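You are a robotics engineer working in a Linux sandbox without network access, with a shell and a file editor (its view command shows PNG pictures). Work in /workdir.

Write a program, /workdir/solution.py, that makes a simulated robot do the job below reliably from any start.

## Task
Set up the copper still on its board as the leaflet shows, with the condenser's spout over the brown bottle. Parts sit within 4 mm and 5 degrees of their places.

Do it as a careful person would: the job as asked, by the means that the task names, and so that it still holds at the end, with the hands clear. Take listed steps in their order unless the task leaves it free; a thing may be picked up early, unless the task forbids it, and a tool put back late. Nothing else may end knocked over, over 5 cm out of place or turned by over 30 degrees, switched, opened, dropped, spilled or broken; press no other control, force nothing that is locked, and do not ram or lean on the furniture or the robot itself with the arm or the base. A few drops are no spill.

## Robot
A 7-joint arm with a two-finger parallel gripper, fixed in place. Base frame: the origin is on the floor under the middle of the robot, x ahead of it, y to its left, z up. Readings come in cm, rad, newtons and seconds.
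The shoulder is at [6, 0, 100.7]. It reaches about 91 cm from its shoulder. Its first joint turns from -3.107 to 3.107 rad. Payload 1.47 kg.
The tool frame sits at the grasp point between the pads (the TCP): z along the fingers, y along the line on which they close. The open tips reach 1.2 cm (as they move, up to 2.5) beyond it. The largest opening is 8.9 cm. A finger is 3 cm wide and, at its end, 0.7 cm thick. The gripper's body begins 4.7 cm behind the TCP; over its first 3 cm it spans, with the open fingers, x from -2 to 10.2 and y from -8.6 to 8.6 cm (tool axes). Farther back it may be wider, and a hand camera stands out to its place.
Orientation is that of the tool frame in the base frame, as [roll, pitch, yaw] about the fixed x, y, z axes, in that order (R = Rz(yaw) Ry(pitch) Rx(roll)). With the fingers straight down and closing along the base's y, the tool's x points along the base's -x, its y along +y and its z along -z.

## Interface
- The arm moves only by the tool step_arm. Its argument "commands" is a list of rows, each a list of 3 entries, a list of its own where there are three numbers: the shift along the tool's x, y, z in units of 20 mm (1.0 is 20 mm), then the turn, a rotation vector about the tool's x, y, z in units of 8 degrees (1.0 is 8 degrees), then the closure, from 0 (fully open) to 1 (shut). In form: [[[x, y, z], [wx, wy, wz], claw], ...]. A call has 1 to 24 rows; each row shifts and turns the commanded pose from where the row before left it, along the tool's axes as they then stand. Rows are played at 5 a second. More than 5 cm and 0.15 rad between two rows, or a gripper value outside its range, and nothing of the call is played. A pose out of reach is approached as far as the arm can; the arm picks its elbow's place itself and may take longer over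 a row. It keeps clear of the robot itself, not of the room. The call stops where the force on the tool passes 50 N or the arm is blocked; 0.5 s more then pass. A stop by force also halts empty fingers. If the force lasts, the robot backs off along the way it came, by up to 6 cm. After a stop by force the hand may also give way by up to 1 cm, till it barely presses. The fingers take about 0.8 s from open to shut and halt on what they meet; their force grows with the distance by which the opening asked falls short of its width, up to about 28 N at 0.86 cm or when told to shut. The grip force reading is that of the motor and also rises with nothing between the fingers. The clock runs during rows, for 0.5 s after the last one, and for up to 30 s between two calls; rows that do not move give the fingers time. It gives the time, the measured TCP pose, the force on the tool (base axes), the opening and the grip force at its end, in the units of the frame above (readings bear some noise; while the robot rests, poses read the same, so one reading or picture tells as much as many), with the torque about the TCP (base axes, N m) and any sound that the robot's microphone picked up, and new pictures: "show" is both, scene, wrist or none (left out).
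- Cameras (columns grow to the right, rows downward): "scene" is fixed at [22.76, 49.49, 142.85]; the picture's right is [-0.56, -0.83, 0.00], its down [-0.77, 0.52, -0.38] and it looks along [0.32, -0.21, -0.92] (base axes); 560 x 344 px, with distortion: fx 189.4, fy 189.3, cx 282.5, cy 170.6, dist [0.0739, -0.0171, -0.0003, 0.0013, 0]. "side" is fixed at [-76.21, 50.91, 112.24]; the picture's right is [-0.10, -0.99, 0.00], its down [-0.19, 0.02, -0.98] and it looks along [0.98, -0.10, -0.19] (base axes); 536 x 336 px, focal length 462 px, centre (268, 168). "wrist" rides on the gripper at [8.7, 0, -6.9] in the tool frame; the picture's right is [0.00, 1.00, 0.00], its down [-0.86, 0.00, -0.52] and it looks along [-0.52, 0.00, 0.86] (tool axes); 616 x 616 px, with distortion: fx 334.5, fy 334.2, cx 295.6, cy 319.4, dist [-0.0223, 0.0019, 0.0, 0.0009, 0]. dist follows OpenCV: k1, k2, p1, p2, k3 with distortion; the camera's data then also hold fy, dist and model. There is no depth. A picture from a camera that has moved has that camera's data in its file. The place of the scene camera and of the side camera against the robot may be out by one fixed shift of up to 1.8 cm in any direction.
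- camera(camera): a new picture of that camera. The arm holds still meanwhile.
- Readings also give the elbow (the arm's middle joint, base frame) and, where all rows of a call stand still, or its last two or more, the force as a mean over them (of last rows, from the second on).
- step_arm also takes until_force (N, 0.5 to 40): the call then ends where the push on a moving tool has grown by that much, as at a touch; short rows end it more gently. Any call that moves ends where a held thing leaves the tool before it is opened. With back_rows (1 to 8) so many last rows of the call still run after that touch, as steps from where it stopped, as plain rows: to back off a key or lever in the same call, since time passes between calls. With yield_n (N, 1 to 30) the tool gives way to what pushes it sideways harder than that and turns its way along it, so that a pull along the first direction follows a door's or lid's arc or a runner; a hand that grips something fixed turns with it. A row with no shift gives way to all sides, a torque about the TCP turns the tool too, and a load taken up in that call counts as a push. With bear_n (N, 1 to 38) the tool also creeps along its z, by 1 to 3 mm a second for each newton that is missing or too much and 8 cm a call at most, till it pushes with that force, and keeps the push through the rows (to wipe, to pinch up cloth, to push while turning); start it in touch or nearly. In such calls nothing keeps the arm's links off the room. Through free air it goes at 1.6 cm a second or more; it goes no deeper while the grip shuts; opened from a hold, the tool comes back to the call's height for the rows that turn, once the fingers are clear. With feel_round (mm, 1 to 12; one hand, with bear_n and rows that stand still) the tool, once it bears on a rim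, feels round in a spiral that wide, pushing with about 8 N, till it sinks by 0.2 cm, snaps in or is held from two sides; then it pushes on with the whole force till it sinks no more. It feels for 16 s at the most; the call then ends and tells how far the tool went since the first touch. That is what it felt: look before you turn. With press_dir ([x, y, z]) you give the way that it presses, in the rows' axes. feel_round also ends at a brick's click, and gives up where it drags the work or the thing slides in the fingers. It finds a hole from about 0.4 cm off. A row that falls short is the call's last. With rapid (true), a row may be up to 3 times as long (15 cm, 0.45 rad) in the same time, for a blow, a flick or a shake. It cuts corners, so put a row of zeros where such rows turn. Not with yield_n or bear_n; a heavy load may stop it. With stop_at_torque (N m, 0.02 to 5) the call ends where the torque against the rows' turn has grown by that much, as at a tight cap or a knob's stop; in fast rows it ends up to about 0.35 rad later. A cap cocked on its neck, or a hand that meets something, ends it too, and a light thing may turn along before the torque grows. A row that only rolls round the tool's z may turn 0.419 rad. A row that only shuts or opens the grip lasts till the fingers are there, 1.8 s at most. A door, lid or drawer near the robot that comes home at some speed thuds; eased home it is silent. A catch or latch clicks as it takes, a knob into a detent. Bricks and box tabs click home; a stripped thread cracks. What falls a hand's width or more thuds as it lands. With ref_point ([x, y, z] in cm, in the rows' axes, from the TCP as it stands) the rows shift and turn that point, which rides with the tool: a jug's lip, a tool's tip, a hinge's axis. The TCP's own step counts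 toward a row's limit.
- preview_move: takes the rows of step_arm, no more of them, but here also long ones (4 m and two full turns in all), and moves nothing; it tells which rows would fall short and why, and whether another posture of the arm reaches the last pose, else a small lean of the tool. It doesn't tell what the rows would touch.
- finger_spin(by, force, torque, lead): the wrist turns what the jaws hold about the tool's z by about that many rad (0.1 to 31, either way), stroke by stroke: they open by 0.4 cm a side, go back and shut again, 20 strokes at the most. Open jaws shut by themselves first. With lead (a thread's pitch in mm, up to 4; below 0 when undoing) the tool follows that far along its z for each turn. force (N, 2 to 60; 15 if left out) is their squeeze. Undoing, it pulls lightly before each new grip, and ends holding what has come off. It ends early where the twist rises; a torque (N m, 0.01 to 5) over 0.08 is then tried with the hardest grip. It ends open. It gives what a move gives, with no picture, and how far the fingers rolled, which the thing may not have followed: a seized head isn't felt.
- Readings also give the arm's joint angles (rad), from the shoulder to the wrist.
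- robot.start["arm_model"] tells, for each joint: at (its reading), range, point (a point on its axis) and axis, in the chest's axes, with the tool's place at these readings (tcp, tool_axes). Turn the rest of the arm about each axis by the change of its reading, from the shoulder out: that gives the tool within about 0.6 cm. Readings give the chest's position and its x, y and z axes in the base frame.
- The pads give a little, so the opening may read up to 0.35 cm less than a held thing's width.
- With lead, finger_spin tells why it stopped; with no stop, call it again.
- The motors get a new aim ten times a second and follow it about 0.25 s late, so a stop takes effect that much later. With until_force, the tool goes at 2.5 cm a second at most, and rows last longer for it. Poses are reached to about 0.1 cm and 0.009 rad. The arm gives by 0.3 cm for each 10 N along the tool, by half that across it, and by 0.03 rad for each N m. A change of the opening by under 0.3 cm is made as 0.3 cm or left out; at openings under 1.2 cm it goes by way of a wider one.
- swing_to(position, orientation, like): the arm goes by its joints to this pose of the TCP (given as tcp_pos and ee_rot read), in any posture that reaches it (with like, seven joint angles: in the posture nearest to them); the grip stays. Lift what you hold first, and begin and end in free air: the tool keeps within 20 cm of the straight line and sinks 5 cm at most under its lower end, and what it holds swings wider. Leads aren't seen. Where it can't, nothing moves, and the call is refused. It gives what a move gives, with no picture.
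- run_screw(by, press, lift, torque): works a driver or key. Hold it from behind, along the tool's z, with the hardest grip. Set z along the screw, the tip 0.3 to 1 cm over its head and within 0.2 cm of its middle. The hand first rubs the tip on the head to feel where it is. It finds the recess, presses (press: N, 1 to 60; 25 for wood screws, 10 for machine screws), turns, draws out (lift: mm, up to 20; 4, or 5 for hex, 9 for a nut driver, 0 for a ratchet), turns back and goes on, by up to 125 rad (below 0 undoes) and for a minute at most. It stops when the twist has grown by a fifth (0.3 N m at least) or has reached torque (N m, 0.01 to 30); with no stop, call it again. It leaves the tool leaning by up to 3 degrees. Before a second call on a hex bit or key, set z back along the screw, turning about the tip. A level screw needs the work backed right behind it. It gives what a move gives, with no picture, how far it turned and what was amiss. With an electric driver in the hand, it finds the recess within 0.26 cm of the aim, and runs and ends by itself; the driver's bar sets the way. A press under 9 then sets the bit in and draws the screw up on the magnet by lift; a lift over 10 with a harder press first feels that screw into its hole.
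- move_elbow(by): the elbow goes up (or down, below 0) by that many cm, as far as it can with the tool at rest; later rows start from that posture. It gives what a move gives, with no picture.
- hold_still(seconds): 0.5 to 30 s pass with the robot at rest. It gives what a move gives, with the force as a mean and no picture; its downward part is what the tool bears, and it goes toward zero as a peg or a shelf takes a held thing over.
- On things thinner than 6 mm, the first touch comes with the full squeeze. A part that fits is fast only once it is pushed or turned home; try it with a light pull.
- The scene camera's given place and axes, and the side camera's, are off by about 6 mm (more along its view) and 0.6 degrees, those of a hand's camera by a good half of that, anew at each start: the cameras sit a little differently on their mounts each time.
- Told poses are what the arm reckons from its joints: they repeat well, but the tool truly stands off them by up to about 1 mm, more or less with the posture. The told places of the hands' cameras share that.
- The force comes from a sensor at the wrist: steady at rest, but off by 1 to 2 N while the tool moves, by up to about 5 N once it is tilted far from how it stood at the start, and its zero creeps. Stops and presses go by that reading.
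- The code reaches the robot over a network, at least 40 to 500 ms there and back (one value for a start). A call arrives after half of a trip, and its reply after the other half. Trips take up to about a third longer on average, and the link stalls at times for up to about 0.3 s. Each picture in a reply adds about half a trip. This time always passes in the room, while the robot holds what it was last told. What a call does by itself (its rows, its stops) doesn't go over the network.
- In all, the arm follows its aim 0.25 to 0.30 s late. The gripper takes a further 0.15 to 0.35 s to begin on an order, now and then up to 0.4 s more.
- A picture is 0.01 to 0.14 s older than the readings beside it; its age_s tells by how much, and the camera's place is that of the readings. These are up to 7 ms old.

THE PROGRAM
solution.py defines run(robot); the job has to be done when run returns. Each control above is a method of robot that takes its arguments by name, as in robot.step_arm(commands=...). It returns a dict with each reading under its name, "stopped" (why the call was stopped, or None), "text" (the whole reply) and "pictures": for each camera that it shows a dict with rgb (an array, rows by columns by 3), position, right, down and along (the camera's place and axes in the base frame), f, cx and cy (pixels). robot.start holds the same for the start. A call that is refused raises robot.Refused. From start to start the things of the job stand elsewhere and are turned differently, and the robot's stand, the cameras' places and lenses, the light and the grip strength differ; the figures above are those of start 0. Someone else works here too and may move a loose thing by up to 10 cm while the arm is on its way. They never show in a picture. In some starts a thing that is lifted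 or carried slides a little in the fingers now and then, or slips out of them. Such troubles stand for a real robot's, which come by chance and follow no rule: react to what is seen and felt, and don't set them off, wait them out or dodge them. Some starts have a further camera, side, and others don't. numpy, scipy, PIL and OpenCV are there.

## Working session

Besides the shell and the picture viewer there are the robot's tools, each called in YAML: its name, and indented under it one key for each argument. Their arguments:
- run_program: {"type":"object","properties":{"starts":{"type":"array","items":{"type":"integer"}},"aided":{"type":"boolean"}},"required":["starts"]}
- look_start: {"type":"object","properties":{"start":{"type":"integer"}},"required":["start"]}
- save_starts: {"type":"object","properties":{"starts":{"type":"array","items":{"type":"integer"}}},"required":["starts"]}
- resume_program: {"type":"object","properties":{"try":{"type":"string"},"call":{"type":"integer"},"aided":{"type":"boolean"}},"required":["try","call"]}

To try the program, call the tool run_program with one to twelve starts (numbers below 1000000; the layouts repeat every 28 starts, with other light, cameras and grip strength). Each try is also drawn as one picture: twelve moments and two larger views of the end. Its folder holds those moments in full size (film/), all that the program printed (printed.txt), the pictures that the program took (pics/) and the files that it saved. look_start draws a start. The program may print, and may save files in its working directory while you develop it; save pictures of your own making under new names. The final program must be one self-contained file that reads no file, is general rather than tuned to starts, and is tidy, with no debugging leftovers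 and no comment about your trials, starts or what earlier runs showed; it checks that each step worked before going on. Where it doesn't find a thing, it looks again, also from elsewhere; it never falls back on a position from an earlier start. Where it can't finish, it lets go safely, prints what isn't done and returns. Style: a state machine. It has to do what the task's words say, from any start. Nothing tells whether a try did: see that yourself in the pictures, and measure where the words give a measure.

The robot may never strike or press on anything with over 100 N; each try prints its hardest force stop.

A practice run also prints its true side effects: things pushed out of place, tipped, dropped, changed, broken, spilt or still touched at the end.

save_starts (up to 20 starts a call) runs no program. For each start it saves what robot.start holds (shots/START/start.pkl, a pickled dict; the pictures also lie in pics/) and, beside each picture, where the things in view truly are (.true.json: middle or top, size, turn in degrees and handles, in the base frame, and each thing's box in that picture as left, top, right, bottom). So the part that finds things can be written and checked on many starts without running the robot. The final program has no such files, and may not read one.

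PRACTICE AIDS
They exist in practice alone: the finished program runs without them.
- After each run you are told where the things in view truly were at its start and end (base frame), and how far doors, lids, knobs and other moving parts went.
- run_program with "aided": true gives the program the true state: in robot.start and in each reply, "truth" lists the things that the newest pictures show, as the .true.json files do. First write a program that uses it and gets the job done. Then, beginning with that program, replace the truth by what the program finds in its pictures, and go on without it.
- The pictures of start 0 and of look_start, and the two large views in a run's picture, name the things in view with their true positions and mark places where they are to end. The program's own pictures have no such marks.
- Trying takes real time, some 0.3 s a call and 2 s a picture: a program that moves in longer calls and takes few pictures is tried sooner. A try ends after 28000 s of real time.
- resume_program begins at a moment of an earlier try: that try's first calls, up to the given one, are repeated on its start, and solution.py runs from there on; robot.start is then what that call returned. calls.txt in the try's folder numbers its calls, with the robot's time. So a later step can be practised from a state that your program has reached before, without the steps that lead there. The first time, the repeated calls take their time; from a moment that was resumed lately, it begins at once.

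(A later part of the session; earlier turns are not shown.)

```bash
cd /workdir; ls; wc -l src/*; cat tools/build.sh; cat src/10_geometry.py src/20_kit.py
```

```text
__pycache__
pics
runs
shots
solution.py
src
start0
tools
view
   289 src/10_geometry.py
   165 src/20_kit.py
   177 src/30_camera.py
    84 src/35_calibrate.py
    90 src/40_fit.py
   150 src/50_find.py
   298 src/55_bench.py
   184 src/60_arm.py
   135 src/70_plan.py
   156 src/75_grips.py
   510 src/80_job.py
     4 src/90_run.py
  2242 total
#!/bin/sh
# build.sh [final]
cd /workdir
if [ "$1" = final ]; then cat src/*.py > solution.py; else
(cat src/[1-8]*.py; echo; echo 'STATES="find_board survey look_again identify choose approach reach grasp lift dropped carry align set_aside put_down seat release check inspect give_up withdraw report".split()'; echo "DROPS='$1'.split(); SEED=${2:-0}"; cat tools/devtail.py) > solution.py; fi
python -m py_compile solution.py
import copy
import itertools
from collections import Counter
from dataclasses import dataclass
from functools import cache, cached_property, reduce

import cv2
import numpy as np
from scipy.interpolate import CubicSpline
from scipy.ndimage import gaussian_filter
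from scipy.optimize import least_squares
from scipy.sparse.csgraph import dijkstra
from scipy.spatial.transform import Rotation

# ---------------------------------------------------------------------------
# Geometry (cm and rad throughout)
# ---------------------------------------------------------------------------

UP = np.array([0.0, 0.0, 1.0])
rad = np.radians


def vec(*values):
    return np.array(values, float)


def norm(v):
    return np.sqrt(np.einsum("...i,...i->...", v, v))


def unit(v):
    return v / np.maximum(norm(v), 1e-9)[..., None]


def wrap(angle):
    return (angle + np.pi) % (2 * np.pi) - np.pi


def rotation(vector):
    return cv2.Rodrigues(np.asarray(vector, float))[0]


def angle_between(a, b):
    return float(np.arctan2(norm(np.cross(a, b)), a @ b))


def turn_onto(a, b):
    """The least rotation that takes direction a to direction b."""
    axis = np.cross(a, b)
    if norm(axis) < 1e-6:
        axis = np.cross(a, vec(0.6, 0.8, 0.1))
    return rotation(unit(axis) * angle_between(a, b))


def level(heading, length=1.0):
    return length * vec(np.cos(heading), np.sin(heading), 0.0)


class Pose:
    def __init__(self, p=(0, 0, 0), R=None):
        self.p = np.array(p, float)
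        self.R = np.eye(3) if R is None else np.array(R, float)

    @staticmethod
    def upright(p, yaw=0.0):
        return Pose(p, rotation(UP * yaw))

    def __call__(self, points):
        return np.asarray(points, float) @ self.R.T + self.p

    def __matmul__(self, other):
        return Pose(self(other.p), self.R @ other.R)

    def local(self, points):
        return (np.asarray(points, float) - self.p) @ self.R

    def inverse(self):
        return Pose(-self.p @ self.R, self.R.T)

    def shifted(self, by):
        return Pose(self.p + by, self.R)

    def turned(self, R, about):
        return Pose(about + R @ (self.p - about), R @ self.R)

    def near(self, other, distance, angle):
        return norm(self.p - other.p) < distance and Rotation.from_matrix(self.R.T @ other.R).magnitude() < angle

    @property
    def axis(self):
        return self.R[:, 2]

    @property
    def yaw(self):
        return float(np.arctan2(self.R[1, 0], self.R[0, 0]))

    @property
    def lean(self):
        return angle_between(self.axis, UP)


def spun(pose, degrees):
    """The pose turned about its own axis by each of these angles."""
    return [pose @ Pose.upright((0, 0, 0), turn) for turn in rad(degrees)]


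def subdivide(points, spacing):
    """A polyline with points added so that no piece is longer than spacing."""
    points = np.asarray(points, float)
    pieces = [np.linspace(a, b, int(np.ceil(norm(b - a) / spacing - 1e-6)), endpoint=False)
              for a, b in zip(points, points[1:])]
    return np.vstack(pieces + [points[-1:]])


def curve(*points):
    """A smooth line through the points."""
    points = np.array(points, float)
    length = np.r_[0, np.cumsum(norm(np.diff(points, axis=0)))]
    return list(CubicSpline(length, points)(np.linspace(0, length[-1], int(length[-1] / 0.3) + 2)))


def circles(rings, spacing):
    """Points round (radius, height) rings: the ring of each, and its way out and along."""
    counts = np.clip((2 * np.pi * rings[:, 0] / spacing).astype(int), 12, 72) * (rings[:, 0] > 0.05)
    ring = np.repeat(np.arange(len(rings)), counts)
    phi = np.concatenate([np.arange(n) * 2 * np.pi / max(n, 1) for n in counts])
    out = np.c_[np.cos(phi), np.sin(phi), 0 * phi]
    return out * rings[ring, :1] + UP * rings[ring, 1:], ring, out, np.cross(UP, out)


class Lathe:
    """A solid of revolution about z. Its (radius, height) outline runs up the outside."""

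    CELL = 0.025

    def __init__(self, material, outline, at=(0, 0, 0)):
        self.material, self.at = material, vec(*at)
        self.outline = outline = np.array(outline, float)
        self.ring = subdivide(np.vstack([outline, outline[:1]]), 0.35)[:-1]
        step = np.roll(self.ring, -1, 0) - self.ring
        self.middle, self.way = self.ring + step / 2, unit(step)
        self.normal = self.way[:, ::-1] * [1, -1]
        self.corner = np.sum(self.way * np.roll(self.way, 1, 0), 1) < np.cos(rad(33))
        self.rim = circles(self.ring, 0.3)
        reach, low, high = outline[:, 0].max(), outline[:, 1].min(), outline[:, 1].max()
        self.box = self.at + [[-reach, -reach, low], [reach, reach, high]]
        self.origin = vec(0, low - 2)
        solid = np.zeros((int((high - low + 4) / self.CELL), int((reach + 2) / self.CELL)), np.uint8)
        cv2.fillPoly(solid, [np.round((outline - self.origin) / self.CELL).astype(np.int32)], 1)
        self.field = self.CELL * (cv2.distanceTransform(1 - solid, cv2.DIST_L2, 5)
                                  - np.maximum(cv2.distanceTransform(solid, cv2.DIST_L2, 5) - 1, 0))

    def distance(self, points):
        q = points - self.at
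        cell = np.stack([np.hypot(q[..., 0], q[..., 1]), q[..., 2] - self.origin[1]], -1) / self.CELL
        inside = np.clip(cell, 0, np.array(self.field.shape[::-1]) - 1)
        index = (inside + 0.5).astype(int)
        return self.field[index[..., 1], index[..., 0]] + norm(cell - inside) * self.CELL

    def contour(self, eye):
        """Points and tangents of the rims and of the outline seen from eye."""
        eye = eye - self.at
        points, ring, out, along = self.rim
        offset = self.normal[:, 1] * (eye[2] - self.middle[:, 1]) - self.normal[:, 0] * self.middle[:, 0]
        toward = out @ eye
        after = self.normal[ring, 0] * toward + offset[ring] > 0
        before = self.normal[ring - 1, 0] * toward + offset[ring - 1] > 0
        shown = np.where(self.corner[ring], after | before, after != before)
        cosine = -offset / np.maximum(self.normal[:, 0] * np.hypot(eye[0], eye[1]), 1e-6)
        side = np.tile(np.flatnonzero((np.abs(cosine) < 1) & (self.normal[:, 0] > 0.2)), 2)
        phi = np.arctan2(eye[1], eye[0]) + np.arccos(cosine[side]) * np.repeat([1, -1], len(side) // 2)
        out = np.c_[np.cos(phi), np.sin(phi), 0 * phi]
        limb = out * self.middle[side, :1] + UP * self.middle[side, 1:]
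        return (np.vstack([points[shown], limb]) + self.at,
                np.vstack([along[shown], out * self.way[side, :1] + UP * self.way[side, 1:]]))

    def surface(self):
        points, ring, out, _ = circles(self.middle[::2], 0.7)
        normal = self.normal[::2][ring]
        return points + self.at, out * normal[:, :1] + UP * normal[:, 1:]


class Tube:
    """A round bar along a polyline."""

    def __init__(self, material, radius, line):
        self.material, self.radius, self.line = material, radius, np.array(line, float)
        dense = subdivide(self.line, 0.3)
        self.middle, self.way = (dense[1:] + dense[:-1]) / 2, unit(np.diff(dense, axis=0))
        self.box = np.array([self.line.min(0) - radius, self.line.max(0) + radius])

    def distance(self, points):
        start, step = self.line[:-1], np.diff(self.line, axis=0)
        q = points[..., None, :] - start
        share = np.clip(np.sum(q * step, -1) / np.sum(step * step, -1), 0, 1)
        return norm(q - share[..., None] * step).min(-1) - self.radius

    def contour(self, eye):
        across = unit(np.cross(self.way, eye - self.middle)) * self.radius
        return np.vstack([self.middle + across, self.middle - across]), np.vstack([self.way] * 2)

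    def surface(self):
        middle, way = self.middle[::2], self.way[::2]
        u = unit(np.cross(way, vec(0.01, 1, 0)))
        normal = np.vstack([np.cos(a) * u + np.sin(a) * np.cross(way, u) for a in np.arange(6) * np.pi / 3])
        return np.tile(middle, (6, 1)) + self.radius * normal, normal


class Block:
    """A box between two corners."""

    def __init__(self, material, low, high, spacing=0.6):
        self.material, self.box, self.spacing = material, np.sort(np.array([low, high], float), 0), spacing

    def distance(self, points):
        q = np.abs(points - (self.box[1] + self.box[0]) / 2) - (self.box[1] - self.box[0]) / 2
        farthest = np.maximum(np.maximum(q[..., 0], q[..., 1]), q[..., 2])
        return norm(np.maximum(q, 0)) + np.minimum(farthest, 0)

    def ticks(self, axis, spacing):
        edges = np.linspace(*self.box[:, axis], int(np.ceil(np.ptp(self.box[:, axis]) / spacing)) + 1)
        return (edges[1:] + edges[:-1]) / 2

    def contour(self, eye):
        lines = [np.array(list(itertools.product(
            *[self.ticks(k, self.spacing) if k == axis else self.box[:, k] for k in range(3)])))
            for axis in range(3)]
        return np.vstack(lines), np.repeat(np.eye(3), [len(line) for line in lines], 0)

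    def surface(self):
        faces = [np.array(list(itertools.product(
            *[[self.box[end, k]] if k == axis else self.ticks(k, 2 * self.spacing) for k in range(3)])))
            for end in range(2) for axis in range(3)]
        return np.vstack(faces), np.repeat(np.vstack([-np.eye(3), np.eye(3)]), [len(f) for f in faces], 0)


class Shape:
    """A rigid thing made of solids."""

    def __init__(self, *solids):
        self.solids = solids
        corners = np.vstack([solid.box for solid in solids])
        self.bounds = Block(None, corners.min(0), corners.max(0))
        self.centre = self.bounds.box.mean(0)
        self.height = self.bounds.box[1, 2]
        self.keyed = not all(isinstance(solid, Lathe) and not solid.at[:2].any() for solid in solids)  # not round
        skins = [solid.surface() for solid in solids]
        points, normals = (np.vstack(column) for column in zip(*skins))
        materials = np.repeat([solid.material for solid in solids], [len(skin[0]) for skin in skins])
        bare = self.distance(points + 0.08 * normals) > 0.02
        self.skin, self.normals, self.materials = points[bare], normals[bare], materials[bare]

    def distance(self, points, within=0.3):
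        """Signed distance to the surface, cut off at within."""
        flat = points.reshape(-1, 3)
        result = np.full(len(flat), float(within))
        for solid in self.solids:
            x, y, z = ((flat > solid.box[0] - within) & (flat < solid.box[1] + within)).T
            near = np.flatnonzero(x & y & z)
            if len(near):
                result[near] = np.minimum(result[near], solid.distance(flat[near]))
        return result.reshape(points.shape[:-1])

    def hides(self, points, eye):
        """Which points this shape covers as seen from eye."""
        ray = unit(eye - points)
        with np.errstate(divide="ignore", invalid="ignore"):
            crossing = (self.bounds.box[:, None] - points) / ray
        enter = np.maximum(np.nanmax(crossing.min(0), 1), 0.1)
        leave = np.minimum(np.nanmin(crossing.max(0), 1), norm(eye - points))
        through = np.flatnonzero(leave > enter)
        hidden = np.zeros(len(points), bool)
        if len(through):
            steps = enter[through, None] + (leave - enter)[through, None] * np.linspace(0, 1, 40) ** 1.4
            probes = points[through, None] + steps[..., None] * ray[through, None]
            hidden[through] = self.distance(probes, 0.0).min(1) < -0.04
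        return hidden

    def contour(self, eye):
        points, tangents = (np.vstack(column) for column in zip(*[s.contour(eye) for s in self.solids]))
        shown = ~self.hides(points, eye) & (self.distance(points, 0.0) > -0.04)
        return points[shown], tangents[shown]

    def face(self, eye):
        """Surface points seen from eye: place, material and the area each shows."""
        area = np.sum(self.normals * unit(eye - self.skin), 1)
        front = np.flatnonzero(area > 0.25)
        front = front[~self.hides(self.skin[front], eye)]
        return self.skin[front], self.materials[front], area[front]


# ---------------------------------------------------------------------------
# The kit. Each shape has its origin in the middle of its foot and z up.
# ---------------------------------------------------------------------------

WOOD, WALNUT, COPPER, BRASS, IRON, GLASS, PALE = range(7)
OPEN = 8.87  # the hand's largest opening


def rod(material, radius, low, high, at=(0, 0, 0)):
    return Lathe(material, [(0, low), (radius, low), (radius, high), (0, high)], at)


def sleeve(material, outer, inner, low, high, at=(0, 0, 0)):
    return Lathe(material, [(inner, low), (outer, low), (outer, high), (inner, high)], at)


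BURNER = Shape(
    Lathe(BRASS, [(0, 0), (2.37, 0), (2.42, 1.9), (2.37, 2.14), (1.08, 2.7), (1.08, 3.42), (0, 3.42)]),
    rod(PALE, 0.32, 3.42, 4.26))
BOTTLE = Shape(
    Lathe(GLASS, [(0, 0), (1.84, 0), (1.81, 5.0), (1.1, 6.05), (1.09, 7.2), (0.83, 7.2), (0.83, 3), (0, 3)]))
STOVE = Shape(sleeve(IRON, 4.3, 3.95, 0, 5.6))
POT = Shape(
    Lathe(COPPER, [(0, 0), (3.7, 0), (3.7, 0.8),
                   *curve((4.45, 0.8), (4.84, 1.8), (4.92, 2.8), (4.43, 4.5), (2.8, 5.75)),
                   (2.8, 7.8), (2.62, 7.8), (2.5, 5.6), (1.87, 5.6), (1.87, 5.3), (4.4, 3.5), (0, 0.4)]))
SIEVE = Shape(rod(PALE, 2.34, 0, 0.28), rod(PALE, 0.29, 0.28, 2.38), rod(BRASS, 0.68, 2.38, 3.58))
COLUMN = Shape(
    sleeve(BRASS, 2.35, 2.0, 0, 1.0),
    Lathe(COPPER, [(2.0, 1.0), (2.8, 1.0), (2.82, 5.2), (2.62, 5.2), (2.55, 4.7), (2.5, 1.3), (2.0, 1.3)]))
HEAD = Shape(
    rod(BRASS, 2.35, 0, 1.0),
    Lathe(COPPER, [(0, 1), *curve((2.86, 1), (3.3, 1.8), (3.42, 2.55), (3.0, 3.66), (2.04, 4.45), (1.13, 5.17)),
                   (0.97, 5.62), (0, 5.62)]),
    Lathe(BRASS, [(0, 5.62), (0.97, 5.62), (0.97, 7.22), (0.83, 7.22), (0.62, 6.8), (0.62, 5.7), (0, 5.7)]))
CUP = Shape(
    Lathe(COPPER, [(0, 0), (2.89, 0), (2.9, 6.6), (2.68, 6.6), (2.63, 0.4), (0, 0.4)]),
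    Tube(BRASS, 0.3, [(2.9, 0, 1.8), (6.0, 0, 1.3), (6.7, 0, 0.9), (6.75, 0, 0.3)]))
COIL = Shape(
    sleeve(COPPER, 2.38, 1.88, 0, 5.22),
    Lathe(BRASS, [(0, 6.9), (0.97, 6.9), (0.97, 9.0), (0.83, 9.0), (0.65, 8.6), (0.65, 7.4), (0, 7.4)]))
PIPE = Shape(
    Tube(COPPER, 0.49, [(0, 0, 7.8), (0, 0, 8.55), (0.18, 0, 9.05), (0.65, 0, 9.32), (1.3, 0, 9.27), (10.55, 0, 5.93),
                        (11.15, 0, 5.55), (11.5, 0, 5.0), (11.6, 0, 4.45), (11.6, 0, 2.4)]),
    *[Lathe(BRASS, [(0, 0), (0.4, 0), (0.5, 0.7), (0.5, 2.0), (0, 2.0)], at) for at in ((0, 0, 5.38), (11.6, 0, 0))],
    Lathe(BRASS, [(0, 9.3), (0.55, 9.3), (0.78, 9.75), (0.78, 11.8), (0.48, 11.8), (0.3, 11.4), (0.3, 9.6), (0, 9.6)],
          (1.55, 0, 0)))
DIAL = Shape(
    Lathe(PALE, [(0, 0), (0.19, 0.15), (0.19, 1.95), (0.58, 1.95), (0.58, 2.55), (1.46, 2.55), (1.46, 3.68), (0, 3.68)]))

# The board's frame: origin under its middle, y along it to the burner's ring, x to the leaflet.
PLANK = Shape(Block(WALNUT, (-6.0, -14, 0), (6.0, 14, 1.6), 1.0))
BIG_RING = Shape(Lathe(BRASS, [(2.55, 0), (3.83, 0), (3.8, 0.4), (3.62, 0.78), (2.78, 0.78), (2.58, 0.4)]))
SMALL_RING = Shape(Lathe(BRASS, [(2.02, 0), (2.3, 0), (2.3, 0.75), (2.18, 0.75), (2.02, 0.35)]))
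STAND = Shape(Lathe(BRASS, [(0, 0), (1.97, 0), (1.97, 0.38), (0.88, 1.2), (0.88, 7.6), (3.5, 7.6), (3.5, 9.1),
                            (3.28, 9.1), (3.05, 8.5), (3.02, 8.1), (0, 8.1)]))
FITTINGS = {"plank": (PLANK, (0, 0, 0)), "big ring": (BIG_RING, (0, 7.35, 1.6)),
            "stand": (STAND, (0, -4.18, 1.6)), "small ring": (SMALL_RING, (0, -11.13, 1.6))}
BOARD = Shape(PLANK.solids[0], *[Lathe(BRASS, shape.solids[0].outline, at)
                                 for shape, at in FITTINGS.values() if shape is not PLANK])

# The rack, in the frame of the pipe that stands in it.
RACK = Shape(
    Block(WALNUT, (-1.7, -1.7, -0.8), (18.4, 1.7, 0), 1.0),
    rod(WALNUT, 1.25, 0, 7.0), rod(WALNUT, 1.25, 0, 2.0, (11.6, 0, 0)), rod(WALNUT, 1.25, 0, 2.0, (16.7, 0, 0)))
# The parts that don't stand by themselves, and the poses in which the rack can hold them.
RACKED = {"pipe": [Pose.upright((0, 0, 0), yaw) for yaw in rad([0, 35, -35, 215, 145])],
          "thermometer": [Pose((16.7, 0, 0.05))]}

# The leaflet's frame: origin in the middle of its lower edge, y along that edge, z up its face.
LEAFLET = Shape(Block(PALE, (0, -21, 0), (0.4, 21, 30.5), 1.5))
LEAFLET_LEAN = rad(18.3)
LEAFLET_FOOT = Shape(Block(PALE, (0, -21, 0), (13, 21, 0.4), 5.0))

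# What the arm keeps out of, in the board's frame. The surroundings: wall, window sill, counter and what is on it.
TABLE = Shape(Block(WOOD, (-22.8, -36.5, -5), (21.5, 37.2, 0), 50.0))
CLUTTER = Shape(Block(WOOD, (-22.8, -36.5, -5), (21.5, 37.2, 13), 50.0))
SURROUNDINGS = Shape(*[Block(WOOD, low, high, 50.0) for low, high in (
    ((21.4, -90, -5), (40, 90, 90)),
    ((15.4, 10.3, 21.7), (21.5, 90, 25.3)),
    ((-45, -90, -5), (21.5, -37.2, 18.4)),
    ((-35, -90, 18), (21.5, -46, 43)))])


@dataclass(frozen=True, eq=False)
class Hold:
    """A stretch of a part that the fingers can take, from low to high along the z of a frame on the part.

    It is round about that z or, if flat, has two faces across the frame's y."""
    width: float
    low: float
    high: float
    frame: Pose = Pose()
    flat: bool = False

    @property
    def opening(self):
        return min(self.width + 1.6, OPEN)

    def fills(self, gap, leeway):
        """Whether shut fingers that stand so far apart are on it."""
        return abs(gap - self.width + 0.1) < min(leeway, 0.6 * self.width)


def from_below(height):
    return Pose(UP * height, rotation(vec(np.pi, 0, 0)))


def along(*ends):
    """The holds on a straight stretch of the pipe, from either end; x and z of the ends are given."""
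    ends = [vec(x, 0, z) for x, z in ends]
    return [Hold(1.0, 0, norm(b - a), Pose(a, rotation(vec(0, np.arctan2(*(b - a)[::2]), 0))))
            for a, b in (ends, ends[::-1])]


def by_faces(thickness, low, high, height):
    """The holds on the two ends of a disc or drum whose middle is at that height."""
    frames = [Pose(UP * height, rotation(vec(way * np.pi / 2, 0, 0))) for way in (-1, 1)]
    return [Hold(thickness, low, high, frame, flat=True) for frame in frames]


@dataclass(frozen=True)
class Part:
    name: str
    shape: Shape
    base: str  # what it goes on
    seat: float  # the height of its foot over the foot of its base
    depth: float  # how far it goes in
    holds: tuple  # the best first
    lies: float = rad(90)  # how far it leans when it rests on its side


PIPE_SPAN, WELL = 11.6, vec(1.55, 0, 0)
CUP_BODY, SPOUT = Shape(CUP.solids[0]), Shape(CUP.solids[1])

# In the leaflet's order.
PARTS = {part.name: part for part in (
    Part("burner", BURNER, "big ring", 0.0, 0.75,
         (Hold(4.84, 0.92, 2.0), Hold(4.84, 0, 2.0, from_below(2.0)))),
    Part("bottle", BOTTLE, "small ring", 0.0, 0.75,
         (Hold(3.7, 2.3, 5.0), Hold(3.7, 3.4, 5.0), Hold(2.16, 6.0, 7.2), Hold(3.7, 2.0, 5.0, from_below(5.0)))),
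    Part("stove", STOVE, "big ring", 0.0, 0.75,
         (Hold(8.6, 2.6, 5.6), Hold(8.6, 3.8, 5.6), *by_faces(5.6, 2.6, 4.3, 2.8))),
    Part("pot", POT, "stove", 4.8, 0.8,
         (Hold(5.64, 5.95, 7.8),), rad(116)),
    Part("sieve", SIEVE, "pot", 5.6, 2.2,
         (Hold(1.36, 1.95, 3.58), Hold(1.36, 2.45, 3.58), Hold(4.68, -0.8, 0.28, from_below(0.28))), rad(117)),
    Part("column", COLUMN, "pot", 6.8, 1.0,
         (Hold(5.64, 1.9, 5.2), Hold(5.64, 3.2, 5.2), Hold(5.64, 1.2, 4.2, from_below(5.2)),
          *by_faces(5.2, 1.0, 2.8, 2.6))),
    Part("head", HEAD, "column", 4.2, 1.0,
         (Hold(1.92, 5.4, 7.22), Hold(6.84, 1.6, 3.1), Hold(6.84, 3.7, 5.2, from_below(7.22))), rad(120)),
    Part("cup", CUP, "stand", 8.1, 1.0,
         (Hold(5.78, 3.0, 6.6), Hold(5.78, 4.5, 6.6), Hold(5.78, 2.5, 6.6, from_below(6.6)))),
    Part("coil", COIL, "cup", 0.4, 6.2,
         (Hold(1.92, 6.8, 9.0), Hold(1.92, 7.5, 9.0), Hold(4.76, 2.2, 5.2), Hold(4.76, 2.2, 5.2, from_below(5.2)))),
    Part("pipe", PIPE, "coil", 7.4, 2.1,
         (Hold(1.56, 10.15, 11.8, Pose(WELL)), *along((3.3, 8.55), (6.7, 7.32)), *along((6.7, 7.32), (10.5, 5.95)),
          *along((11.6, 0.3), (11.6, 4.6)), *along((0, 5.4), (0, 8.7)))),
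    Part("thermometer", DIAL, "pipe", 9.8, 1.95,
         (Hold(2.94, 2.1, 3.68), Hold(2.94, 2.6, 3.68), Hold(2.94, 0.15, 1.13, from_below(3.68)),
          *by_faces(1.13, 0.72, 1.46, 3.115),
          Hold(0.38, 1.9, 3.6, from_below(3.68)), Hold(0.38, -1.2, 1.8), Hold(0.38, 0.3, 1.8))))}
```

```bash
cd /workdir; cat src/30_camera.py src/35_calibrate.py src/40_fit.py
```

```text
# ---------------------------------------------------------------------------
# Pictures
# ---------------------------------------------------------------------------

BINS = 12

# How each material looks, in logarithms of the colours. Brightness: mean, spread. Red over green: mean,
# change with brightness, spread. Green over blue: mean, change with brightness, with redness, spread.
PALETTE = np.array([
    [-0.05, 0.27, 0.20, -0.20, 0.06, 0.47, -0.11, 1.2, 0.08],  # WOOD
    [-0.75, 0.32, 0.33, -0.18, 0.08, 0.49, 0.15, 1.3, 0.10],  # WALNUT
    [-0.57, 0.42, 0.73, -0.45, 0.14, 0.77, 0.34, 1.0, 0.17],  # COPPER
    [-0.43, 0.44, 0.33, -0.30, 0.09, 1.19, 0.46, 2.0, 0.27],  # BRASS
    [-1.75, 0.44, 0.14, -0.03, 0.08, 0.19, 0.05, 0.9, 0.08],  # IRON
    [-1.53, 0.46, 0.53, 0.05, 0.17, 0.43, 0.19, 0.5, 0.15],  # GLASS
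    [-0.05, 0.40, 0.02, -0.03, 0.07, 0.09, 0.00, 1.2, 0.08],  # PALE
], np.float32)


def sample(image, uv):
    """Values of an image between its pixels; uv has rows and columns of (u, v)."""
    return cv2.remap(image, uv.astype(np.float32), None, cv2.INTER_LINEAR, borderMode=cv2.BORDER_REPLICATE)


def finger_reach(width):
    """How far the finger tips stand beyond the TCP: they swing on links as they shut."""
    return float(np.sqrt(5.5 ** 2 - (width / 2 - 0.89) ** 2) - 3.0)


class Mount:
    """How far the wrist camera truly sits from where it is said to be."""

    SPREAD = vec(0.006, 0.006, 0.006, 0.3, 0.3, 0.3)

    def __init__(self):
        self.error = np.zeros(6)

    def set(self, error, views):
        self.error = error.copy()
        for view in views:
            view.update()

    def correct(self, told):
        return told @ Pose(self.error[3:], rotation(self.error[:3]))


class View:
    """One picture of the wrist camera."""

    def __init__(self, picture, tool, width, mount):
        self.rgb = np.ascontiguousarray(picture["rgb"])
        u, _, vt = np.linalg.svd(np.array([picture["right"], picture["down"], picture["along"]], float).T)
        self.told = Pose(picture["position"], u @ vt)
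        self.K = np.array([[picture["f"], 0, picture["cx"]],
                           [0, picture.get("fy", picture["f"]), picture["cy"]], [0, 0, 1]], float)
        self.dist = np.array(picture.get("dist", np.zeros(5)), float)
        self.tool, self.width, self.mount = tool, width, mount
        self.maps = {}
        self.update()
        self.free = self.beside_hand()

    def update(self):
        self.pose = self.mount.correct(self.told)

    def imagined(self, tool):
        """What would be in sight with the hand at another pose."""
        view = copy.copy(self)
        view.pose, view.tool = tool @ self.tool.inverse() @ self.pose, tool
        return view

    def project(self, points):
        c = self.pose.local(points)
        depth = np.maximum(c[..., 2], 0.5)
        x, y = np.clip(c[..., 0] / depth, -2, 2), np.clip(c[..., 1] / depth, -2, 2)
        k1, k2, p1, p2 = self.dist[:4]
        r2 = x * x + y * y
        gain = 1 + r2 * (k1 + k2 * r2)
        u = self.K[0, 0] * (x * gain + 2 * p1 * x * y + p2 * (r2 + 2 * x * x)) + self.K[0, 2]
        v = self.K[1, 1] * (y * gain + p1 * (r2 + 2 * y * y) + 2 * p2 * x * y) + self.K[1, 2]
        return np.stack([np.where(c[..., 2] > 0.5, u, -1e3), v], -1)

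    def rays(self, uv):
        """Lines of sight through pixels, in the camera's axes."""
        flat = cv2.undistortPoints(np.asarray(uv, float).reshape(-1, 1, 2), self.K, self.dist).reshape(-1, 2)
        return np.c_[flat, np.ones(len(flat))]

    def beside_hand(self):
        """The pixels that the hand leaves free."""
        free = np.zeros(self.rgb.shape[:2], np.uint8)
        free[3:-3, 3:-3] = 1
        half, tip = self.width / 2, finger_reach(self.width)
        covers = [[(x, y, z) for x in (-2, 2.1) for y in (-5, 5) for z in (-6.5, -4.4)]]
        for side in (-1, 1):
            covers.append([(x, side * (half + y), tip - z) for x in (-1.55, 1.55)
                           for y, z in ((-0.05, -0.1), (0.75, -0.1), (1.15, 1.8), (1.15, 4), (-0.05, 4))])
            covers.append([(x, side * (half + y), tip - z) for x in (-1.9, 1.9)
                           for y, z in ((0, 3.8), (1.4, 3.8), (4, 6.3), (-1.5, 7.3))])
        for cover in covers:
            cv2.fillConvexPoly(free, cv2.convexHull(self.project(self.tool(cover)).astype(np.int32)), 0)
        return cv2.erode(free, np.ones((5, 5), np.uint8)).astype(bool)

    def without(self, *things):
        """The view less the pixels that these things take up."""
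        free = self.free.astype(np.uint8)
        for thing in things:
            for solid in thing.shape.solids:
                uv = self.project(thing.pose(solid.surface()[0])).astype(np.int32)
                uv = uv[uv[:, 0] > -1000]
                for patch in uv[:, None] if isinstance(solid, Tube) or not len(uv) else [uv]:
                    cv2.fillConvexPoly(free, cv2.convexHull(patch), 0)
                    cv2.polylines(free, [cv2.convexHull(patch)], True, 0, 16 if len(patch) == 1 else 9)
        view = copy.copy(self)
        view.free, view.maps = free.astype(bool), {"colours": self.colours()}
        return view

    def pixel(self, uv):
        """Flat index of the nearest pixel."""
        rows, columns = self.free.shape
        return (np.clip(uv[..., 1] + 0.5, 0, rows - 1).astype(np.int32) * columns
                + np.clip(uv[..., 0] + 0.5, 0, columns - 1).astype(np.int32))

    def shows(self, uv):
        return self.free.ravel()[self.pixel(uv)]

    def colours(self):
        """For each pixel, how likely each material is."""
        if "colours" not in self.maps:
            r, g, b = np.log(cv2.GaussianBlur(self.rgb.astype(np.float32), (0, 0), 1.2) + 8).reshape(-1, 3).T
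            likeness = []
            for light, light_spread, red, red_slope, red_spread, yellow, slope, red_share, spread in PALETTE:
                brighter, redder = (r + g) / 2 - 5 - light, r - g - red
                apart = ((brighter / light_spread) ** 2 + ((redder - red_slope * brighter) / red_spread) ** 2
                         + ((g - b - yellow - slope * brighter - red_share * redder) / spread) ** 2)
                likeness.append((1 + apart / 4) ** -3.5 / (light_spread * red_spread * spread))
            self.maps["colours"] = (np.stack(likeness, 1) / (sum(likeness)[:, None] + 0.3)).astype(np.float16)
        return self.maps["colours"]

    def gradients(self):
        """Colour gradients along u and v, as shares of the brightness nearby."""
        if "gradients" not in self.maps:
            image = cv2.GaussianBlur(self.rgb.astype(np.float32), (0, 0), 0.8)
            light = cv2.GaussianBlur(image.mean(2), (0, 0), 5)[..., None] + 30
            self.maps["gradients"] = [cv2.Sobel(image, cv2.CV_32F, *order) / (8 * light)
                                      for order in ((1, 0), (0, 1))]
        return self.maps["gradients"]

    def edges(self):
        """For each of BINS directions, how much more of an edge each pixel is than its surroundings."""
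        if "edges" not in self.maps:
            gu, gv = self.gradients()
            uu, vv, uv = (cv2.GaussianBlur((a * b).sum(2), (0, 0), 0.8) for a, b in ((gu, gu), (gv, gv), (gu, gv)))
            strength = np.hypot(uu - vv, 2 * uv)
            direction = np.arctan2(2 * uv, uu - vv)
            strength = strength / (strength + 0.04 ** 2) * self.free
            layers = []
            for k in range(BINS):
                layer = strength * np.maximum(np.cos(direction - np.float32(2 * np.pi * k / BINS)), 0) ** 3
                layer = (layer - cv2.blur(layer, (21, 21))) * self.free
                layers.append(np.clip(127 * layer, -127, 127).astype(np.int8).ravel())
            self.maps["edges"] = np.array(layers)
        return self.maps["edges"]

    def nearest_edge(self, uv, normal, reach):
        """Offset along the normal to the likeliest edge within reach pixels, and how clear it is."""
        steps = np.arange(-reach - 1, reach + 1.01, 0.5)
        line = uv[:, None] + steps[:, None] * normal[:, None]
        gu, gv = (sample(g, line) for g in self.gradients())
        nu, nv = normal[:, :1, None], normal[:, 1:, None]
        across, along = np.sum((gu * nu + gv * nv) ** 2, 2), np.sum((gv * nu - gu * nv) ** 2, 2)
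        profile = np.sqrt(across) * (across / (across + along + 1e-12)) ** 2
        left, centre, right = profile[:, :-2], profile[:, 1:-1], profile[:, 2:]
        clear = centre / (centre + 0.04) * ((centre >= left) & (centre > right))
        best = np.arange(len(uv)), np.argmax(clear * np.exp(-(steps[1:-1] / reach) ** 2), 1)
        bend = np.minimum(left[best] - 2 * centre[best] + right[best], -1e-9)
        return steps[1:-1][best[1]] + np.clip(0.25 * (left[best] - right[best]) / bend, -0.5, 0.5), clear[best]


# ---------------------------------------------------------------------------
# The camera's mount and the table's height, from spots that several pictures show
# ---------------------------------------------------------------------------

# A finger's edges as the camera sees them, from the middle of the pad's end.
FINGER_EDGES = [((1.1, 0, -0.12), (-1.1, 0, -0.12)), ((-1.4, 0, -0.4), (-1.4, 0, -2.2)),
                ((1.5, 0.3, -0.09), (1.5, 0.55, -0.09))]


def spots(view):
    if "spots" not in view.maps:
        finder = cv2.SIFT_create(1500, contrastThreshold=0.015, enable_precise_upscale=True)
        keys, marks = finder.detectAndCompute(cv2.cvtColor(view.rgb, cv2.COLOR_RGB2GRAY), view.free.astype(np.uint8))
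        view.maps["spots"] = (view.rays([key.pt for key in keys]), marks) if len(keys) > 8 else None
    return view.maps["spots"]


def shared_spots(views):
    """For pairs of views, the lines of sight to the spots that both show."""
    pairs = []
    for a, b in itertools.combinations([view for view in views if spots(view)], 2):
        if norm(a.told.p - b.told.p) > 3:
            found = cv2.BFMatcher().knnMatch(spots(a)[1], spots(b)[1], k=2)
            index = np.array([(best.queryIdx, best.trainIdx) for best, second in found
                              if best.distance < 0.75 * second.distance])
            if len(index) >= 8:
                pairs.append((a, b, spots(a)[0][index[:, 0]], spots(b)[0][index[:, 1]]))
    return pairs


def skew(a, b, from_a, from_b):
    """By how many pixels each two lines of sight miss one another."""
    base = b.pose.p - a.pose.p
    in_a, in_b = np.cross(base, from_b @ b.pose.R.T) @ a.pose.R, np.cross(base, from_a @ a.pose.R.T) @ b.pose.R
    return a.K[0, 0] * np.sum(from_a * in_a, 1) / np.hypot(norm(in_a[:, :2]), norm(in_b[:, :2]))


def meeting_points(a, b, from_a, from_b):
    u, v = unit(from_a @ a.pose.R.T), unit(from_b @ b.pose.R.T)
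    across = np.cross(u, v)
    depth = np.sum(np.cross(b.pose.p - a.pose.p, v) * across, 1) / np.maximum(norm(across) ** 2, 1e-9)
    return (a.pose.p + depth[:, None] * u)[(depth > 0) & (norm(across) > 0.15)]


def finger_marks(views, reach):
    """Points on the open fingers' outline, where the views show them, and the outline's normals there."""
    blend = copy.copy(views[0])
    blend.rgb, blend.maps = np.mean([view.rgb for view in views], 0), {}
    corner = vec(0, blend.width / 2, finger_reach(blend.width))
    marks = []
    for side, edge in itertools.product((-1, 1), FINGER_EDGES):
        points = blend.tool((corner + np.linspace(*edge, 6)) * [1, side, 1])
        uv = blend.project(points)
        normal = np.tile(unit(uv[-1] - uv[0])[::-1] * [1, -1], (len(uv), 1))
        marks.append((points, uv + blend.nearest_edge(uv, normal, reach)[0][:, None] * normal, normal))
    return [np.vstack(column) for column in zip(*marks)]


def calibrate(mount, views):
    """Correct the mount till the views, all taken with the hand open, agree. Returns the spots' places."""
    def misfit(error, chosen, points, uv, normal):
        mount.set(error, views)
        fingers = np.sum((views[0].project(points) - uv) * normal, 1)
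        return np.concatenate([skew(*pair) for pair in chosen] + [fingers] * 4 + [error / Mount.SPREAD] * 4)

    pairs, chosen = shared_spots(views), []
    for gate, scale, reach in ((12, 3, 24), (4, 1.2, 10), (2, 0.6, 4), (1.5, 0.5, 3)):
        kept = [np.abs(skew(*pair)) < gate for pair in pairs]
        chosen = [(a, b, p[keep], q[keep]) for (a, b, p, q), keep in zip(pairs, kept) if keep.sum() >= 8]
        mount.set(least_squares(misfit, mount.error, args=(chosen, *finger_marks(views, reach)),
                                loss="cauchy", f_scale=scale, x_scale=Mount.SPREAD).x, views)
    return np.vstack([np.zeros((0, 3))] + [meeting_points(*pair) for pair in chosen])


def table_height(points):
    """The height at which the spots crowd most, between knee and chest."""
    heights = points[(points[:, 2] > 45) & (points[:, 2] < 100), 2]
    if len(heights) < 10:
        return None
    crowd = np.exp(-((heights[:, None] - heights[::1 + len(heights) // 800]) / 0.5) ** 2).sum(0)
    height = heights[::1 + len(heights) // 800][crowd.argmax()]
    return float(np.median(heights[np.abs(heights - height) < 0.6]))


# ---------------------------------------------------------------------------
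# Fitting shapes to pictures
# ---------------------------------------------------------------------------

FALLEN = rad(25)  # the lean from which a part no longer counts as standing


@dataclass
class Thing:
    shape: Shape
    pose: Pose

    @property
    def centre(self):
        return self.pose(self.shape.centre)

    @property
    def upright(self):
        return self.pose.lean < rad(1)

    @property
    def fallen(self):
        return self.pose.lean > FALLEN

    @property
    def bottom(self):
        return self.pose(self.shape.skin)[:, 2].min()

    def sinks_into(self, table):
        return self.bottom < table - 0.6

    def lifted_onto(self, table):
        """The thing raised if it reaches a little into the table."""
        return self if self.sinks_into(table) else Thing(self.shape, self.pose.shifted(UP * max(table - self.bottom, 0)))

    def hides(self, points, eye):
        return self.shape.hides(self.pose.local(points), self.pose.local(eye))

    def distance(self, points, within):
        return self.shape.distance(self.pose.local(points), within)


def in_sight(view, points, others):
    seen = view.shows(view.project(points))
    for other in others:
        if seen.any():
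            seen[seen] = ~other.hides(points[seen], view.pose.p)
    return seen


def visible_contour(view, thing, others=()):
    """The contour points that the view should show, in the thing's frame, and their normals in the picture."""
    points, tangents = thing.shape.contour(thing.pose.local(view.pose.p))
    seen = in_sight(view, thing.pose(points), others)
    points, tangents = points[seen], tangents[seen]
    along = unit(view.project(thing.pose(points + 0.02 * tangents)) - view.project(thing.pose(points)))
    return points, along[:, ::-1] * [1, -1]


def moved(pose, change, pivot):
    """A pose shifted by change[:3] and turned about pivot by change[3:]."""
    return pose.turned(rotation(change[3:]), pivot).shifted(change[:3])


def refine(thing, views, slack, others=(), axes=np.eye(3)):
    """Draw a thing's contour onto the edges nearby.

    slack tells how far it may shift along and turn about each of the axes."""
    spread = np.kron(np.eye(2), axes) * np.asarray(slack, float)
    contours = [(view, *visible_contour(view, thing, others)) for view in views]
    contours = [contour for contour in contours if len(contour[1]) >= 8]
    amount, pose = np.zeros(6), thing.pose
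    for reach in (5, 3, 3, 2, 2) if contours else ():
        equations = []
        for view, points, normal in contours:
            placed = pose(points)
            uv = view.project(placed)
            push = np.stack([np.sum((view.project(placed + 0.01 * e) - uv) * normal, 1) for e in np.eye(3)], 1) / 0.01
            equations.append((np.c_[push, np.cross(placed - thing.centre, push)] @ spread,
                              *view.nearest_edge(uv, normal, reach)))
        rows, offsets, clear = (np.concatenate(column) for column in zip(*equations))
        step = np.zeros(6)
        for _ in range(4):
            trust = 0.3 * clear ** 2 / (1 + ((offsets - rows @ step) / (0.35 * reach)) ** 2)
            step = np.linalg.solve(rows.T @ (rows * trust[:, None]) + np.eye(6), rows.T @ (trust * offsets) - amount)
        amount += step
        pose = moved(thing.pose, spread @ amount, thing.centre)
    return Thing(thing.shape, pose)
```

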